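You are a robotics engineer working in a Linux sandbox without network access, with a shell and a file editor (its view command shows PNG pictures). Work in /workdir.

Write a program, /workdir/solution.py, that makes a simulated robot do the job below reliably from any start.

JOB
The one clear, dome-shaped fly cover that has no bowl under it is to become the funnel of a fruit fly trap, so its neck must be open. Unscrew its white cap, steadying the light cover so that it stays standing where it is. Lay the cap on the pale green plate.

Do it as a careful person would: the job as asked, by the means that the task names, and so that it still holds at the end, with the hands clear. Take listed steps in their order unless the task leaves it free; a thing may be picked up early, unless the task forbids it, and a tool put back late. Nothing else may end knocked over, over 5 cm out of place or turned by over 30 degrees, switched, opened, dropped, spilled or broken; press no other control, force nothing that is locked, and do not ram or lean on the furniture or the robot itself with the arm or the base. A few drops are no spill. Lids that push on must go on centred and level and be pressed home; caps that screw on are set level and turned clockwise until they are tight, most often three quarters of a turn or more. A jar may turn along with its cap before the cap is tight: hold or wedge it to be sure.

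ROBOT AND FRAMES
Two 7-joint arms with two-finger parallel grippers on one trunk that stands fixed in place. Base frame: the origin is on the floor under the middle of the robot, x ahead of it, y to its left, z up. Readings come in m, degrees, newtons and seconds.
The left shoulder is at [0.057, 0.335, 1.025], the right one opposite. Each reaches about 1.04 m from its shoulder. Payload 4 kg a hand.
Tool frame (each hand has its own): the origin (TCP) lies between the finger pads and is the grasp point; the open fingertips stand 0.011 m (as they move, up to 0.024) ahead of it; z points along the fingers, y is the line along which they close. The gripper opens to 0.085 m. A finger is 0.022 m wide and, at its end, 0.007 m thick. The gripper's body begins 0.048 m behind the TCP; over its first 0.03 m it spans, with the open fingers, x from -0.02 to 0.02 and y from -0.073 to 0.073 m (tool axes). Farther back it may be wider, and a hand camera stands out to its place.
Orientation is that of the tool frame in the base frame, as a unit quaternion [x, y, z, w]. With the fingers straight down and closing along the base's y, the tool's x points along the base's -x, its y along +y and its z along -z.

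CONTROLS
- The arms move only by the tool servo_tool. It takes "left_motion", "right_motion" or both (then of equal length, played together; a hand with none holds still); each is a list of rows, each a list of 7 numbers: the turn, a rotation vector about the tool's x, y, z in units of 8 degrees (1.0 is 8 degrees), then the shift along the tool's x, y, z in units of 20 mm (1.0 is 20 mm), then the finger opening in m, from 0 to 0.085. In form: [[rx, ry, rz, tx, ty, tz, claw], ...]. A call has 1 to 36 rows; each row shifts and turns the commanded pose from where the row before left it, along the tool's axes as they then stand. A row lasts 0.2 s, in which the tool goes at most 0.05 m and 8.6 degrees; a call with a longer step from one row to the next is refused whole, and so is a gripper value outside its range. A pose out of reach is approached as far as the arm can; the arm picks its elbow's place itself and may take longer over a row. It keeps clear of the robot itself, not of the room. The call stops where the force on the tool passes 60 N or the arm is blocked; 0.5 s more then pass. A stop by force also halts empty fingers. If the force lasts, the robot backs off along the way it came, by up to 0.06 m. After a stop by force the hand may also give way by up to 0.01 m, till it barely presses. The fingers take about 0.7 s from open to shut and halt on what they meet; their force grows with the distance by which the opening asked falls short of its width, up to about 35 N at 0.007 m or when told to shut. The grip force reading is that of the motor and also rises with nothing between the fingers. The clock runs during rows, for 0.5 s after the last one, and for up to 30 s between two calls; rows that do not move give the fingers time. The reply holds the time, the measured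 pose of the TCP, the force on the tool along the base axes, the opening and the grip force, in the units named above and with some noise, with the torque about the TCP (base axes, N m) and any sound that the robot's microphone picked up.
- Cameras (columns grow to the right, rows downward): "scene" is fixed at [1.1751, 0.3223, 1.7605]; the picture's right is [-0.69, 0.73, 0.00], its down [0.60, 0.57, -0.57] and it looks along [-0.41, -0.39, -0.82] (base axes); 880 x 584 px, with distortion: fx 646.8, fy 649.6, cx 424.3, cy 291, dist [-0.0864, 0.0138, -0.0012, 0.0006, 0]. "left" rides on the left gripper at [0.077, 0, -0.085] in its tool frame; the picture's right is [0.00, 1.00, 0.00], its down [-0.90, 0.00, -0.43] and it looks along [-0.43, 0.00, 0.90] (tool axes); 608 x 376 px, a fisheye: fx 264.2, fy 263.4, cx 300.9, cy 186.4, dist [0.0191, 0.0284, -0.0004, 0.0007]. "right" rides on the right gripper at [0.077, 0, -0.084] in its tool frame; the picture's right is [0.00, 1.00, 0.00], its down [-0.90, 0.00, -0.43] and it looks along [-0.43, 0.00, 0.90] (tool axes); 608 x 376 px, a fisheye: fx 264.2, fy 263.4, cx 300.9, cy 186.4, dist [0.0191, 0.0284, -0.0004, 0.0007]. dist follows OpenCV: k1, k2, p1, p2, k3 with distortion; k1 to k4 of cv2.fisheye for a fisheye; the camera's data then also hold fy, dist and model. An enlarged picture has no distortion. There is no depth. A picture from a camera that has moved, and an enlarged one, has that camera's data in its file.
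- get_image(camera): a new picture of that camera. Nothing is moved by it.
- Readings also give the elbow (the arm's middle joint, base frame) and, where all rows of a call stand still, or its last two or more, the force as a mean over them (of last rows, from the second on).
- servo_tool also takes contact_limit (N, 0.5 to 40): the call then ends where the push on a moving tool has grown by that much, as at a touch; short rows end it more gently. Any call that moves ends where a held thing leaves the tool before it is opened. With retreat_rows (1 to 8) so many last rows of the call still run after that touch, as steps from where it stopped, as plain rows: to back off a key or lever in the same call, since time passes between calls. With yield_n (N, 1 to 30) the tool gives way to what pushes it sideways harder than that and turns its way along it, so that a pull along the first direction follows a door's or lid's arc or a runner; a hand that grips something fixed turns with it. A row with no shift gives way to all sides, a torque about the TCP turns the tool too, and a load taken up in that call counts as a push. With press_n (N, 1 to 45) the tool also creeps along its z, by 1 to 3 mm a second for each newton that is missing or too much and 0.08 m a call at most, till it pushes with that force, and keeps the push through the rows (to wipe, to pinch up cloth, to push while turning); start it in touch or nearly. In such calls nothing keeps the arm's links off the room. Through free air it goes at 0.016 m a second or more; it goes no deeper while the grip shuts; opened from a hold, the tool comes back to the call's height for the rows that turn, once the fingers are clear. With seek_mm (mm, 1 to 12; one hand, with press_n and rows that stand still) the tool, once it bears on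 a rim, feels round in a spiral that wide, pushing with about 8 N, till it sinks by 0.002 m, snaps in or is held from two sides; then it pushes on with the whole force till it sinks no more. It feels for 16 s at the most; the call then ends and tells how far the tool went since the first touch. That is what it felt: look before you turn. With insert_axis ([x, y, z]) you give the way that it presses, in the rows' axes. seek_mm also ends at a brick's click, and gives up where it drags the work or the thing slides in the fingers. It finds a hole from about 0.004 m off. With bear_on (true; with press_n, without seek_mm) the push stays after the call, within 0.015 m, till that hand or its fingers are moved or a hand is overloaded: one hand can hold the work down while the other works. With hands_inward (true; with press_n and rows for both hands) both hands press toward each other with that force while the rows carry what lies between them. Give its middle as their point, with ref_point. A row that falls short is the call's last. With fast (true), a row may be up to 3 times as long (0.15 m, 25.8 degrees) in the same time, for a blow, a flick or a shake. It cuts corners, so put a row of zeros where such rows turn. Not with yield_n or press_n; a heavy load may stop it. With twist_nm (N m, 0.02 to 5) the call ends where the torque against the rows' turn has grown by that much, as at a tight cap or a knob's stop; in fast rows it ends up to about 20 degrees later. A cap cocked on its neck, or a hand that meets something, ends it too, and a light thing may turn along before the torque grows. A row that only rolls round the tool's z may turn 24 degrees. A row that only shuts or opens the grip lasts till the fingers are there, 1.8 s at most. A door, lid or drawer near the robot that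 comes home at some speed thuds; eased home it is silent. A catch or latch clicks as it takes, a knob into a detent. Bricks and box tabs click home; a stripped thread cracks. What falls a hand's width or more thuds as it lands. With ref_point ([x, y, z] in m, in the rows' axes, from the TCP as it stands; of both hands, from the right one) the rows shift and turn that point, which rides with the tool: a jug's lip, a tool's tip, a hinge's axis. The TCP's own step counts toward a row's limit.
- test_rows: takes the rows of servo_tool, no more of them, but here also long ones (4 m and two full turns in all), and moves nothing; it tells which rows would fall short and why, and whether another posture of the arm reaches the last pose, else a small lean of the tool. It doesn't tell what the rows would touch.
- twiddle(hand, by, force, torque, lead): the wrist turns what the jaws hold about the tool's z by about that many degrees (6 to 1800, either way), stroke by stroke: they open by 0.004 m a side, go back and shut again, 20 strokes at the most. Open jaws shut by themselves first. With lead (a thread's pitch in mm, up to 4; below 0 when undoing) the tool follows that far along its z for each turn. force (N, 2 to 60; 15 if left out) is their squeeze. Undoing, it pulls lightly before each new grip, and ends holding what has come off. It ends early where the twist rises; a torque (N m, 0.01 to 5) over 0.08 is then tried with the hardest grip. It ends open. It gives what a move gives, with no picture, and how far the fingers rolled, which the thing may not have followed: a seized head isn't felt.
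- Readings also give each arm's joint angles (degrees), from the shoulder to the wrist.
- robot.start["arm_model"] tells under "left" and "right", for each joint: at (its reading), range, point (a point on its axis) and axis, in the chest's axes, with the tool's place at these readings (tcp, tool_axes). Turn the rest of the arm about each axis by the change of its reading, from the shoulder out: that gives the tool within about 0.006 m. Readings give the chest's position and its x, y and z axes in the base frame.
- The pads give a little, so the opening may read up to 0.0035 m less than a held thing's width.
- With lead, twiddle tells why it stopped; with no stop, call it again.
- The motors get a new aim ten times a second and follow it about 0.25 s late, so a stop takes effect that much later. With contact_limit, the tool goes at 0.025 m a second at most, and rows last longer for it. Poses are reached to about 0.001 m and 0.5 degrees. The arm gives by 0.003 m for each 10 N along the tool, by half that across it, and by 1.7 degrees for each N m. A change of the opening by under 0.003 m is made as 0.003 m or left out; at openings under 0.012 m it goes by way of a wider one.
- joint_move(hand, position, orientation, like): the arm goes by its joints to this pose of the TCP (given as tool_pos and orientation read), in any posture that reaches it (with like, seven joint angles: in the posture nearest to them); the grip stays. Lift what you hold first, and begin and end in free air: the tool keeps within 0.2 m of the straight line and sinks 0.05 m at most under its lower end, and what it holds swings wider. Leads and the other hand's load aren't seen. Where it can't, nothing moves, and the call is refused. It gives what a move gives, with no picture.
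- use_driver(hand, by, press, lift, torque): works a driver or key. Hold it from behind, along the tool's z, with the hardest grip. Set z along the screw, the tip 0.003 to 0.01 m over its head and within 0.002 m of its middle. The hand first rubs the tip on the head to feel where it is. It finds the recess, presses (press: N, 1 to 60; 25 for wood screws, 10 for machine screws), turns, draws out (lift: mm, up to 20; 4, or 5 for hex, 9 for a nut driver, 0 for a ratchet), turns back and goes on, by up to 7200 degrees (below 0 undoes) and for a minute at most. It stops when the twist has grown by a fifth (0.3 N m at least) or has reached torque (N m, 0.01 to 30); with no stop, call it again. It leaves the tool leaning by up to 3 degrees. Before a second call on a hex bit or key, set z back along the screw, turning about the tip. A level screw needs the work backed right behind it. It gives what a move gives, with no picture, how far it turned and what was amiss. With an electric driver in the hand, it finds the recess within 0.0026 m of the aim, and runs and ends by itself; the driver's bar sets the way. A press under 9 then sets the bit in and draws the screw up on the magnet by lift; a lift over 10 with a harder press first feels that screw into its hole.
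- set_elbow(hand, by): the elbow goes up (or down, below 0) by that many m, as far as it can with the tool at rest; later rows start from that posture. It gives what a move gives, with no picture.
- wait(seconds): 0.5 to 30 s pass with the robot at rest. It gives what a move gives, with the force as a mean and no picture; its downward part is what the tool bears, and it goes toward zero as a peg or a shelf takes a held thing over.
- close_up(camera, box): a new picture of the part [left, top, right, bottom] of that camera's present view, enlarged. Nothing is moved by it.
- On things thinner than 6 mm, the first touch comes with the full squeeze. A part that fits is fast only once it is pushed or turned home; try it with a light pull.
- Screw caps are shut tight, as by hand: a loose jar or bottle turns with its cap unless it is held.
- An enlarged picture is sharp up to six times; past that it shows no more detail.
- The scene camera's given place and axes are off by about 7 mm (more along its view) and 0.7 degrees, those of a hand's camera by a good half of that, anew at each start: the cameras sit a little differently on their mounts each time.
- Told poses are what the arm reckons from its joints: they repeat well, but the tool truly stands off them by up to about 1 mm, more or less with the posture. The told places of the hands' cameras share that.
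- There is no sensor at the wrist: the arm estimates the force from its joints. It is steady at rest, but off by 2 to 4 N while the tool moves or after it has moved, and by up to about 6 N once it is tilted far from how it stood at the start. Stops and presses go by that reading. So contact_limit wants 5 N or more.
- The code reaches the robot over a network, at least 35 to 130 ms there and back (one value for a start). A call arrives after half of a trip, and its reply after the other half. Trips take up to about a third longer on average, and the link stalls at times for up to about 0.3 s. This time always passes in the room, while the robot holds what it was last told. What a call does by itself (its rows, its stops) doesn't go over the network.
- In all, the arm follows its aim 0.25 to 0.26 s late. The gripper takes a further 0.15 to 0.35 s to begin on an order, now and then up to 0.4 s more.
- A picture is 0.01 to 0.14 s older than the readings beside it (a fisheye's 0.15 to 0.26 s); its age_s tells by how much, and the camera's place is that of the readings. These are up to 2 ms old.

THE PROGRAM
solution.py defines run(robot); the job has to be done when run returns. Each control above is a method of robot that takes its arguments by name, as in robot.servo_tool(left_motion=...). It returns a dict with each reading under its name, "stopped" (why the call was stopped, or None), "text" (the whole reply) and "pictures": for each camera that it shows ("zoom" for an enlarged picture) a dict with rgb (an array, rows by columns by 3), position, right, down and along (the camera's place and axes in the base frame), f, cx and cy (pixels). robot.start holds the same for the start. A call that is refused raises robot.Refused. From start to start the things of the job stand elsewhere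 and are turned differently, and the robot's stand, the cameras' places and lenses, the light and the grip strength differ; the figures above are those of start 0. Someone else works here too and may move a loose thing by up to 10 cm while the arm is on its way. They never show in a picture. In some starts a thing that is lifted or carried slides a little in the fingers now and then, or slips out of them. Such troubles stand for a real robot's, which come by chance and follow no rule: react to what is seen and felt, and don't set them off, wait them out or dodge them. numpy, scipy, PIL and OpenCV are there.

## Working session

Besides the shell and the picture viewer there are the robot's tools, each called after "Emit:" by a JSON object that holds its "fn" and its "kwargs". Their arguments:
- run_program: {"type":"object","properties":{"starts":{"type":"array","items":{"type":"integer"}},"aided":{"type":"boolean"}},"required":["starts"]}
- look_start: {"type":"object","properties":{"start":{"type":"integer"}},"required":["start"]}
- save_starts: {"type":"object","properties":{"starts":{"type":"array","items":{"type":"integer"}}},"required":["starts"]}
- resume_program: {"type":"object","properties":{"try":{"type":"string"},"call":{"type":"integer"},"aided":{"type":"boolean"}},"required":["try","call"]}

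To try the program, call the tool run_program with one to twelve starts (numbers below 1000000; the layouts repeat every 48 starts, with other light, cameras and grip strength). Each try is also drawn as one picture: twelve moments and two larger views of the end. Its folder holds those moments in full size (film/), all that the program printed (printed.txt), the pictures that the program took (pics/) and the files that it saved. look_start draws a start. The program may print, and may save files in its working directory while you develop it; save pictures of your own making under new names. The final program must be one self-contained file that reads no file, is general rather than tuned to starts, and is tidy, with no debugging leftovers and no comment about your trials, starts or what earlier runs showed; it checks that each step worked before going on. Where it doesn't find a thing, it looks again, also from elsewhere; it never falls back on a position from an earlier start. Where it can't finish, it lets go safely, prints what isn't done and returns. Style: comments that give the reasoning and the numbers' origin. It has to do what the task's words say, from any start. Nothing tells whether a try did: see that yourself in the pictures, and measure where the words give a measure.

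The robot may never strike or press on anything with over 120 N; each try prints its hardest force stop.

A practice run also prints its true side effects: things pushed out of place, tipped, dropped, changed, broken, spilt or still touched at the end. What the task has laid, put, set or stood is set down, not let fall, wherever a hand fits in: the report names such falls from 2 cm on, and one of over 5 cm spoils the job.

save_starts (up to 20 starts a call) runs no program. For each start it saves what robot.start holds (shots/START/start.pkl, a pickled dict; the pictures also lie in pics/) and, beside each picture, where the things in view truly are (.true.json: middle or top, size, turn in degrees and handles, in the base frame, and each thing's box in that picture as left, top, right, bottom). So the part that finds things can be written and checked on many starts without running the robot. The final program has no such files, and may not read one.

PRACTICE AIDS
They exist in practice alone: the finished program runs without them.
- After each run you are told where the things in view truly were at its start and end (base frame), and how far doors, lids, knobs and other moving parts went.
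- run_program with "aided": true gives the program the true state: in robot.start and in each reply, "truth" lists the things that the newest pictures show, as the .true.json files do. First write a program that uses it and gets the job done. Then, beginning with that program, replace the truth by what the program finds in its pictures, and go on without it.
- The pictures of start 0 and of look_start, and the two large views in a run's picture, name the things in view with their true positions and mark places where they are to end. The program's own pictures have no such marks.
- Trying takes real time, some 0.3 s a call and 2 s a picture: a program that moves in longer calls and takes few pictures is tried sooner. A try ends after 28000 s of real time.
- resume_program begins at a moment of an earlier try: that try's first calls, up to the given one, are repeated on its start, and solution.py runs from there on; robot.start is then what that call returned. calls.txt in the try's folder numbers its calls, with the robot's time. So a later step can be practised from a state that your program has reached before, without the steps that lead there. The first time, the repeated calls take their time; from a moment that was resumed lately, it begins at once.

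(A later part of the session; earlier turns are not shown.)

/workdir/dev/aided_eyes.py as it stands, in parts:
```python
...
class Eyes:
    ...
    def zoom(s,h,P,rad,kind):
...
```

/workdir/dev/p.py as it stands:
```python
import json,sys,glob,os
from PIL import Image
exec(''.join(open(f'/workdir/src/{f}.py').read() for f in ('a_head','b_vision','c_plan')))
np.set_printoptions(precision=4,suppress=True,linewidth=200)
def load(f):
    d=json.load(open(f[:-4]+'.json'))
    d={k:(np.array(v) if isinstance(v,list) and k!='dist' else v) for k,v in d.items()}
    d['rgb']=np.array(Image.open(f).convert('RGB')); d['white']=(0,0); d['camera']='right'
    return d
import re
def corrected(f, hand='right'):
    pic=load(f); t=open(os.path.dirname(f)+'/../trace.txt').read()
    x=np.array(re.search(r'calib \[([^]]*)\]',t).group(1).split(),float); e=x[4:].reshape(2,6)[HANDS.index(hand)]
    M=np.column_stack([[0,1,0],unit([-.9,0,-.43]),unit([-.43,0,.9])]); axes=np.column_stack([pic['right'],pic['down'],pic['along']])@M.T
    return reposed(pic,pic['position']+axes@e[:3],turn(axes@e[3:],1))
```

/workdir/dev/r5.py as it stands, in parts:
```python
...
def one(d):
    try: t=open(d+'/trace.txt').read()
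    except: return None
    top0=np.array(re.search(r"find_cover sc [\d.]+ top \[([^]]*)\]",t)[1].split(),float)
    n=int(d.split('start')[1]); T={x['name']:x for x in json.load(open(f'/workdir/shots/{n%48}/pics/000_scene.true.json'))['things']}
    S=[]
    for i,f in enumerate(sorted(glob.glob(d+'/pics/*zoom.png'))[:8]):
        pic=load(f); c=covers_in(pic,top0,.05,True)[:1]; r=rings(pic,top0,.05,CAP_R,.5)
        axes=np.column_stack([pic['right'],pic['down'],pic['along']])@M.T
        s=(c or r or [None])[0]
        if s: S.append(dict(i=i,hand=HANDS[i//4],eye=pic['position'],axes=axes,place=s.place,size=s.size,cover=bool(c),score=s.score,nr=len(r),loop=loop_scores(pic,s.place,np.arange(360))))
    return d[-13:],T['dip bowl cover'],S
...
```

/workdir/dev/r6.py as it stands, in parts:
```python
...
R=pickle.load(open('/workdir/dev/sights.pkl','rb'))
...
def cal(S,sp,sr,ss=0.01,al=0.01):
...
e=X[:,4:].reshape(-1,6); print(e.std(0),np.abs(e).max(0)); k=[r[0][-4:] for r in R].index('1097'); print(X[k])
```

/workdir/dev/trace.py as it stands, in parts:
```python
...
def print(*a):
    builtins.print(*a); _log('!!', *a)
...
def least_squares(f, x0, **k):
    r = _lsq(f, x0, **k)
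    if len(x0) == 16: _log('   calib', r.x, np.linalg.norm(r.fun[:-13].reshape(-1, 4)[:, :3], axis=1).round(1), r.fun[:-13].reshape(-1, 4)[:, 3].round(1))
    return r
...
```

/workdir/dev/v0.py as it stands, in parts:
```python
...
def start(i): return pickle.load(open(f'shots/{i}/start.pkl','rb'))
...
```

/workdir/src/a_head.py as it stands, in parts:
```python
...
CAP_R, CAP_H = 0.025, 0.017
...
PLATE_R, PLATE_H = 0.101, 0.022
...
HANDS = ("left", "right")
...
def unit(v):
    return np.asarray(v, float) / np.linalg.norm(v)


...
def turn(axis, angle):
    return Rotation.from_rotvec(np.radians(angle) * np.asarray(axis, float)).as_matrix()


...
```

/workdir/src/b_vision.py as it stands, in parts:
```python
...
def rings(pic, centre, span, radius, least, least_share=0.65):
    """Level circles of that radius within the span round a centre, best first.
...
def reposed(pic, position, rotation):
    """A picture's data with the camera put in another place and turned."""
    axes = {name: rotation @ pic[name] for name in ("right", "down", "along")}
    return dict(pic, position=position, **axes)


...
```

```bash
cd /workdir && cat > dev/r7.py <<'E'
exec(open('/workdir/dev/r6.py').read().split('for al in')[0])
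for n,T,S in R:
    o=[]
    for h in HANDS:
        x,q=cal([s for s in S if s['hand']==h],.004,.4); o.append(((x[:3]-np.r_[T['centre'][:2],.9])*1e3,q,x))
    dz=o[1][0][2]-o[0][0][2]
    if np.linalg.norm(o[1][0]-o[0][0])>3 or n[-4:]=='1097': print(n,*['%s res %.1f'%(e.round(1),q) for e,q,x in o],o[1][2][3:4].round(3),o[1][2][10:].round(4))
E
python dev/r7.py; cat runs/025_start1097/pics/031_zoom.json; echo; cat runs/025_start1097/pics/000_right.json 2>/dev/null | head -c 900; ls runs/025_start1097/pics | head -8
```

```text
018_start1009 [-0.4 -2.1  0.8] res 0.9 [ 1.5 -1.7 -2.3] res 0.5 [0.007] [-0.003   0.001   0.0065 -0.3294 -0.011   0.0181]
018_start1054 [-1.1 -0.5  0.7] res 0.3 [ 0.9  0.3 -1.8] res 0.2 [0.003] [-0.0034  0.0023 -0.0032 -0.0088 -0.2801 -0.2109]
019_start1025 [0.5 0.3 3. ] res 0.8 [ 2.4 -0.5 -1.7] res 0.6 [-0.003] [ 0.0026  0.0026 -0.0046  0.0587  0.1648  0.1108]
019_start1031 [0.2 0.9 1.8] res 0.5 [ 1.7  1.  -1.8] res 0.4 [0.] [-0.0008 -0.0019 -0.0076  0.2973 -0.1977  0.0173]
020_start1052 [0.6 0.8 2.3] res 0.2 [ 0.6  0.4 -1. ] res 0.1 [0.002] [-0.0012  0.0007  0.0001 -0.0336 -0.0467  0.0148]
021_start1062 [-1.1  0.3  0.8] res 0.7 [-0.8 -1.2 -1.9] res 0.5 [-0.003] [ 0.0034  0.0016 -0.0057  0.4319  0.0079  0.0428]
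021_start1064 [-0.5 -1.3  1.2] res 0.7 [ 1.8 -0.8 -2. ] res 0.6 [0.] [-0.0041  0.0026 -0.0001  0.0244  0.0128  0.6497]
021_start1067 [-0.8 -0.8  1.7] res 0.6 [ 0.5 -1.5 -1.7] res 0.7 [0.005] [-0.0003 -0.0013  0.0042  0.1379 -0.0265 -0.2985]
021_start1068 [ 1.1 -0.6  1.8] res 0.7 [ 1.1 -0.  -1.3] res 0.5 [0.001] [-0.0041 -0.0008 -0.0014 -0.0992 -0.2017 -0.04  ]
022_start1069 [ 0.  -0.9  1.3] res 0.4 [ 1.  -1.7 -2.7] res 0.2 [0.001] [ 0.0021 -0.0014  0.0005 -0.0476  0.1522  0.0087]
022_start1072 [ 3.7  0.2 -0.7] res 1.3 [-0.9 -0.1 -0.1] res 0.9 [-0.01] [ 0.0056  0.0009 -0.009   0.3509 -0.1822 -0.38  ]
022_start1074 [ 0.7 -0.2  1.1] res 0.5 [ 0.9  0.9 -2.6] res 0.3 [-0.001] [ 0.0029  0.0012  0.0006 -0.1224  0.2397  0.336 ]
022_start1075 [-0.2  1.6  2.2] res 0.4 [-0.3  0.8 -1.5] res 0.1 [0.003] [-0.0025  0.0019 -0.0001 -0.0975 -0.1086  0.0054]
022_start1076 [-0.  -0.2  1.2] res 0.2 [-0.1  0.1 -1.9] res 0.3 [-0.002] [ 0.0003  0.0022 -0.0023 -0.0493  0.0578  0.1706]
022_start1077 [-1.1 -0.   1.4] res 0.3 [-1.2  0.  -2.6] res 0.4 [0.002] [-0.0021 -0.0009 -0.0004  0.1678 -0.028   0.1822]
023_start1079 [0.1 0.9 2.2] res 0.3 [ 1.4  1.4 -1.1] res 0.5 [0.002] [ 0.0019  0.0012 -0.0058 -0.0203  0.0466  0.273 ]
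023_start1080 [-0.4 -1.2  1.6] res 0.2 [ 1.2 -0.5 -1.2] res 0.4 [0.003] [ 0.003   0.0016 -0.0052  0.3477 -0.0172  0.1337]
023_start1082 [ 3.3  0.  -0.4] res 2.2 [-1.4  0.1 -0.9] res 0.4 [0.005] [-0.0053 -0.0017  0.0044 -0.1328 -0.2018  0.0017]
023_start1083 [-0.9 -0.9  2.1] res 0.4 [-0.8 -1.3 -1.4] res 0.4 [0.005] [-0.003   0.0005 -0.0019  0.2639 -0.2242  0.4408]
023_start1085 [ 1.4 -1.   1. ] res 0.3 [ 0.2 -0.1 -1.8] res 0.4 [0.003] [ 0.0043 -0.0027  0.0021 -0.008   0.2853 -0.0364]
023_start1086 [-0.2  1.   0.6] res 0.3 [ 1.6  1.3 -2.8] res 0.3 [0.002] [-0.0003  0.0022 -0.0002 -0.1898  0.2988  0.3144]
023_start1088 [-1.7 -0.3 -0.1] res 0.7 [ 0.9 -0.7 -1.6] res 0.2 [0.] [-0.0034  0.0037 -0.0009 -0.2816 -0.1942 -0.1674]
024_start1092 [-0.8 -0.9  1.6] res 0.4 [ 0.4 -1.6 -1.9] res 0.4 [0.] [ 0.001  -0.0051  0.0011  0.183   0.0056 -0.2648]
024_start1094 [-0.7  0.4  2.5] res 0.8 [ 1.2  0.4 -1. ] res 0.2 [0.005] [-0.0029 -0.0014  0.0007 -0.2252 -0.0276 -0.0598]
024_start1097 [-0.5 -0.2 -0.1] res 0.3 [ 0.7 -0.1  5.6] res 0.2 [0.003] [-0.0049 -0.0033  0.0003 -0.0536 -0.1312  0.0835]
024_start1098 [0.  0.8 1.5] res 0.4 [-0.2 -0.3 -1.6] res 0.3 [0.001] [-0.0002 -0.0062  0.0019 -0.2192  0.1612  0.0206]
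024_start1101 [-0.1  0.1  1. ] res 0.2 [ 1.4 -1.5 -1.2] res 0.4 [0.001] [-0.0017 -0.0014  0.0032 -0.4008  0.1271  0.1558]
{"position": [0.6174, -0.1223, 1.0695], "right": [0.6403, -0.1611, 0.7511], "down": [-0.0467, -0.9842, -0.1713], "along": [0.7667, 0.0746, -0.6376], "f": 645.5, "cx": 305.0, "cy": 447.3, "age_s": 0.205}
{"position": [0.321, -0.2337, 1.1807], "right": [-0.0041, 1.0, 0.0066], "down": [0.9033, 0.0009, 0.4291], "along": [0.429, 0.0077, -0.9033], "f": 264.2, "cx": 300.9, "cy": 186.4, "fy": 263.4, "dist": [0.0191, 0.0284, -0.0004, 0.0007], "model": "fisheye", "age_s": 0.217}000_left.json
000_left.png
000_right.json
000_right.png
000_scene.json
000_scene.png
005_scene.json
005_scene.png
```

```bash
cd /workdir && cat > dev/r7.py <<'E'
exec(open('/workdir/dev/r6.py').read().split('for al in')[0])
D=[]
for n,T,S in R:
    o=[]
    for h in HANDS:
        x,q=cal([s for s in S if s['hand']==h],.004,.3); o+=list((x[:3]-np.r_[T['centre'][:2],.9])*1e3)
    D.append(o)
D=np.array(D); d=D[:,3:]-D[:,:3]
print('left',np.median(D[:,:3],0).round(2),D[:,:3].std(0).round(2),'right',np.median(D[:,3:],0).round(2),D[:,3:].std(0).round(2))
print('diff',np.median(d,0).round(2),d.std(0).round(2))
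for k in range(3): print(np.sort(d[:,k]).round(1))
print(np.sort(D[:,2]).round(1)); print(np.sort(D[:,5]).round(1))
print([(R[k][0][-4:],D[k].round(1).tolist()) for k in np.argsort(-d[:,2])[:8]])
E
python dev/r7.py
```

```text
left [-0.15 -0.03  1.13] [0.94 0.72 0.78] right [ 0.41 -0.14 -1.38] [0.94 0.88 1.16]
diff [ 0.45 -0.07 -2.5 ] [1.41 0.75 1.52]
[-5.  -4.6 -1.7 -1.3 -1.3 -1.2 -1.1 -0.6 -0.3 -0.3 -0.2 -0.1 -0.1 -0.1 -0.1 -0.  -0.   0.1  0.1  0.1  0.1  0.2  0.2  0.2  0.3  0.4  0.4  0.5  0.6  0.6  0.6  0.7  0.9  0.9  1.   1.   1.1  1.1  1.1
  1.3  1.3  1.4  1.4  1.4  1.6  1.6  1.7  1.8  1.9  2.   2.1  2.1  2.3  2.4  2.4]
[-1.7 -1.5 -1.4 -1.3 -1.  -0.9 -0.9 -0.8 -0.8 -0.8 -0.8 -0.8 -0.8 -0.7 -0.7 -0.6 -0.6 -0.5 -0.5 -0.4 -0.4 -0.4 -0.3 -0.3 -0.3 -0.2 -0.2 -0.1 -0.  -0.  -0.  -0.   0.1  0.1  0.1  0.2  0.2  0.3  0.4
  0.4  0.4  0.5  0.5  0.5  0.6  0.6  0.7  0.7  0.8  0.8  0.9  1.1  1.3  1.4  1.6]
[-4.7 -4.1 -4.  -3.9 -3.8 -3.7 -3.5 -3.4 -3.4 -3.4 -3.4 -3.3 -3.3 -3.2 -3.2 -3.2 -3.2 -3.1 -2.9 -2.9 -2.8 -2.7 -2.7 -2.6 -2.6 -2.5 -2.5 -2.5 -2.5 -2.5 -2.4 -2.4 -2.4 -2.4 -2.3 -2.2 -2.2 -2.1 -2.1
 -2.  -1.7 -1.6 -1.6 -1.6 -1.5 -1.5 -1.3 -1.2 -1.1 -0.9 -0.6 -0.6  0.1  1.   5.6]
[-1.3 -0.9 -0.4 -0.3 -0.   0.1  0.1  0.2  0.2  0.6  0.7  0.7  0.7  0.7  0.8  0.8  0.8  0.8  0.9  0.9  1.   1.   1.   1.   1.   1.1  1.1  1.1  1.2  1.2  1.2  1.2  1.3  1.3  1.3  1.3  1.4  1.4  1.4
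  1.5  1.5  1.5  1.6  1.7  1.7  1.7  1.8  1.8  1.8  2.   2.2  2.2  2.3  2.5  3. ]
[-3.1 -2.7 -2.7 -2.6 -2.4 -2.2 -2.1 -2.  -1.8 -1.8 -1.8 -1.8 -1.8 -1.7 -1.7 -1.7 -1.7 -1.7 -1.6 -1.6 -1.6 -1.6 -1.5 -1.5 -1.5 -1.5 -1.4 -1.4 -1.3 -1.3 -1.3 -1.2 -1.2 -1.2 -1.1 -1.1 -1.1 -1.  -1.
 -0.9 -0.9 -0.8 -0.8 -0.8 -0.7 -0.7 -0.7 -0.5 -0.4 -0.3 -0.2  0.   0.2  0.3  5.6]
[('1097', [-0.6, -0.1, -0.0, 0.7, -0.0, 5.6]), ('1072', [3.8, 0.1, -0.9, -1.2, -0.3, 0.2]), ('1056', [0.5, -0.4, 0.2, -1.2, -2.1, 0.3]), ('1082', [3.2, 0.1, -0.3, -1.4, 0.1, -0.8]), ('1022', [-0.3, 0.5, -1.3, 0.3, -0.0, -1.8]), ('1078', [-0.6, -0.7, 1.0, 1.6, -1.1, 0.0]), ('1100', [-0.2, -0.1, 0.8, -0.1, -1.2, -0.3]), ('1088', [-1.5, -0.6, -0.4, 0.9, -0.6, -1.6])]
```

```bash
cd /workdir && cat > dev/r8.py <<'E'
exec(open('/workdir/dev/r6.py').read().split('for al in')[0])
def fixed(S,top):
    def misses(e):
        rows=[]
        for s in S:
            ax=s['axes']; ray=turn(ax@e[3:],1)@(s['place']-s['eye'])*1.003/s['size']; miss=s['eye']+ax@e[:3]+ray-top; a=miss@unit(ray)
            rows.append([*(miss-a*unit(ray))/.0008,a/(.01*np.linalg.norm(ray))])
        return np.array(rows)
    f=least_squares(lambda e:np.r_[misses(e).ravel(),e/np.r_[[.01]*3,[1]*3]],np.zeros(6),x_scale=np.r_[[.004]*3,[.4]*3])
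    return f.x,misses(f.x)*[.8,.8,.8,1]
for key,h in (('1097','right'),('1072','left'),('1082','left'),('1096','right')):
    n,T,S=[r for r in R if r[0][-4:]==key][0]; S=[s for s in S if s['hand']==h]; top=np.r_[T['centre'][:2],.8986 if h=='right' else .901]
    e,m=fixed(S,top); print(key,e.round(4)); print(m.round(1))
    for k in range(4): e,m=fixed(S[:k]+S[k+1:],top); print('  without',k,np.abs(m).max().round(1),e.round(4))
E
python dev/r8.py
```

```text
1097 [-0.0077 -0.004   0.004   0.034  -0.2606 -0.4526]
[[ 0.  -0.   0.  -0.4]
 [ 3.4 -1.1  4.   0.8]
 [ 0.8  3.5  4.2 -0.2]
 [-0.  -0.2 -0.  -0.7]]
  without 0 4.2 [-0.0077 -0.0033  0.0038  0.1668 -0.2479 -0.3782]
  without 1 2.6 [-0.0068  0.0012  0.0057  0.4634 -0.5722 -0.0243]
  without 2 2.3 [-0.0076 -0.0089  0.0037 -0.3856 -0.2182 -0.6766]
  without 3 4.1 [-0.0074 -0.0042  0.0032 -0.0391 -0.2729 -0.4498]
1072 [-0.0012  0.0042  0.0016 -0.0641 -0.31   -0.655 ]
[[ 0.  -0.   0.   0.7]
 [ 0.4  2.6 -0.6  0. ]
 [ 1.5  0.9  0.2 -0.3]
 [ 0.6 -0.8  0.3  1. ]]
  without 0 2.6 [-0.0017  0.0049  0.0017  0.1091 -0.21   -0.7403]
  without 1 0.7 [-0.0043  0.0047 -0.0004  0.016   0.1168 -0.5363]
  without 2 1.8 [ 0.0005  0.0039  0.002  -0.0883 -0.491  -0.6473]
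  without 3 2.1 [-0.0024  0.0045  0.0019 -0.1237  0.0053 -0.3532]
1082 [ 0.0052  0.0021 -0.0061 -0.2699 -0.9885 -0.3089]
[[ 0.1  0.1  0.  -0.9]
 [ 0.8  2.3 -0.3  0.7]
 [ 1.7  0.7  0.3 -0.9]
 [-0.2 -1.   0.2  0.7]]
  without 0 2.3 [ 0.0026  0.0041 -0.0067  0.2088 -0.4767 -0.71  ]
  without 1 1.0 [ 0.0007  0.0017 -0.007  -0.3351 -0.3433 -0.0892]
  without 2 1.4 [ 0.007   0.0018 -0.0057 -0.3    -1.1548 -0.2819]
  without 3 2.0 [ 0.0023  0.0031 -0.0066 -0.2946 -0.349   0.1526]
1096 [-0.0037 -0.0085  0.0063 -0.3977  0.1353  0.0414]
[[-0.1  0.1  0.   0.5]
 [ 0.4 -0.3  0.4  0.2]
 [ 0.2  0.4  0.5 -0.3]
 [ 0.2 -0.1  0.  -0. ]]
  without 0 0.6 [-0.0028 -0.0055  0.0063  0.2576 -0.0549 -0.0404]
  without 1 0.5 [-0.0038 -0.0079  0.0065 -0.3546  0.1106  0.0869]
  without 2 0.6 [-0.0036 -0.0091  0.006  -0.4536  0.1333  0.0076]
  without 3 0.5 [-0.0037 -0.0083  0.0062 -0.3882  0.1328  0.041 ]
```

```bash
cd /workdir && cat > dev/r9.py <<'E'
exec(open('/workdir/dev/r6.py').read().split('for al in')[0])
M=np.column_stack([[0,1,0],unit([-.9,0,-.43]),unit([-.43,0,.9])])
def fix(f,e):
    pic=load(f); axes=np.column_stack([pic['right'],pic['down'],pic['along']])@M.T; e=np.array(e)
    return reposed(pic,pic['position']+axes@e[:3],turn(axes@e[3:],1))
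d='runs/025_start1097/pics/'; Z=sorted(glob.glob(d+'*zoom.png'))
fs=[d+'000_right.png']+[f for f in sorted(glob.glob(d+'*_right.png'))[1:3]]+Z[-2:]
for name,e,dz in (('offset',[-0.0049,-0.0033,0.0003,-0.0536,-0.1312,0.0835],.0056),('mount',[-0.0077,-0.004,0.004,0.034,-0.2606,-0.4526],-.0014)):
    for f in fs:
        p=rings(fix(f,e),np.array([1.085,-.277,.75+PLATE_H+dz]),.05,PLATE_R,.3,.3)
        if p: print(name,f[-13:],((p[0].place-[1.085,-.277,0])[:2]*1e3).round(1),round(p[0].size,3),(p[0].pic['position']).round(2))
    for f in Z[10:16]:
        p=rings(fix(f,e),np.array([.822,-.059,.9+dz]),.02,CAP_R,.3,.3)
        if p: print(name,f[-13:],((p[0].place-[.822,-.059,0])[:2]*1e3).round(1),round(p[0].size,3),(p[0].pic['position']).round(2))
E
python dev/r9.py; grep -E 'chest' -A0 runs/025_start1097/printed.txt | head; python - <<'E'
import pickle,numpy as np
for i in (41,40,42,39): 
    s=pickle.load(open(f'/workdir/shots/{i}/start.pkl','rb')); print(s['chest position'],s['chest axes'],s['right_tool_pos'],s['right_joint angles'])
E
```

```text
offset 000_right.png [-30.    5.9] 0.981 [ 0.33 -0.24  1.18]
offset 009_right.png [12.3  3.1] 1.031 [ 0.51 -0.33  1.25]
offset 045_right.png [11.9  2.7] 1.032 [ 0.51 -0.33  1.25]
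offset /173_zoom.png [ 2.2 -1.1] 0.994 [ 1.02 -0.27  0.92]
offset /191_zoom.png [8.4 3.8] 1.026 [ 0.51 -0.33  1.25]
offset /062_zoom.png [-0.4  0.4] 1.006 [ 0.72 -0.09  1.09]
offset /071_zoom.png [ 1.5 -4.4] 1.014 [ 0.78 -0.1   1.01]
offset /081_zoom.png [ 1.4 -4.4] 1.02 [ 0.78 -0.09  1.01]
offset /088_zoom.png [ 1.7 -4. ] 1.021 [ 0.78 -0.1   1.01]
offset /098_zoom.png [ 1.5 -3.4] 1.029 [ 0.78 -0.09  1.01]
offset /105_zoom.png [ 1.7 -2.8] 1.035 [ 0.78 -0.1   1.01]
mount 000_right.png [-18.4  11.3] 0.99 [ 0.33 -0.24  1.18]
mount 009_right.png [13.3  3.7] 1.034 [ 0.52 -0.33  1.25]
mount 045_right.png [13.3  3.8] 1.034 [ 0.52 -0.33  1.25]
mount /173_zoom.png [ 5.6 -1.8] 1.013 [ 1.02 -0.27  0.91]
mount /191_zoom.png [10.   4.4] 1.026 [ 0.51 -0.33  1.25]
mount /062_zoom.png [2.8 1.1] 1.023 [ 0.73 -0.09  1.08]
mount /071_zoom.png [ 4.2 -2.1] 1.041 [ 0.78 -0.09  1.01]
mount /081_zoom.png [ 4.1 -2. ] 1.049 [ 0.78 -0.09  1.  ]
mount /088_zoom.png [ 4.4 -1.7] 1.049 [ 0.78 -0.09  1.01]
mount /098_zoom.png [ 4.1 -1. ] 1.057 [ 0.78 -0.09  1.  ]
mount /105_zoom.png [ 4.3 -0.5] 1.061 [ 0.78 -0.09  1.01]
[-0.0001, 0.0, 1.0248] [[1.0, 0.0004, 0.0], [-0.0004, 1.0, 0.0], [0.0, 0.0, 1.0]] [0.4683, -0.2759, 1.0952] [-30.3, 21.5, -55.9, 80.5, 17.8, 87.2, 155.4]
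[-0.0001, 0.0001, 1.0249] [[1.0, 0.0004, 0.0], [-0.0004, 1.0, 0.0], [0.0, 0.0, 1.0]] [0.4411, -0.1291, 1.0459] [-0.8, 22.1, -41.6, 84.9, 14.8, 78.5, 138.4]
[-0.0001, 0.0002, 1.0247] [[1.0, 0.0, 0.0], [0.0, 1.0, 0.0], [0.0, 0.0, 1.0]] [0.4503, -0.0946, 1.075] [13.4, 22.3, -27.0, 75.9, 10.0, 84.2, 140.3]
[0.0001, 0.0, 1.0248] [[1.0, 0.0004, 0.0], [-0.0004, 1.0, 0.0], [0.0, 0.0, 1.0]] [0.4265, -0.1708, 1.0616] [-18.9, 22.6, -61.2, 87.7, 19.9, 81.6, 136.6]
```

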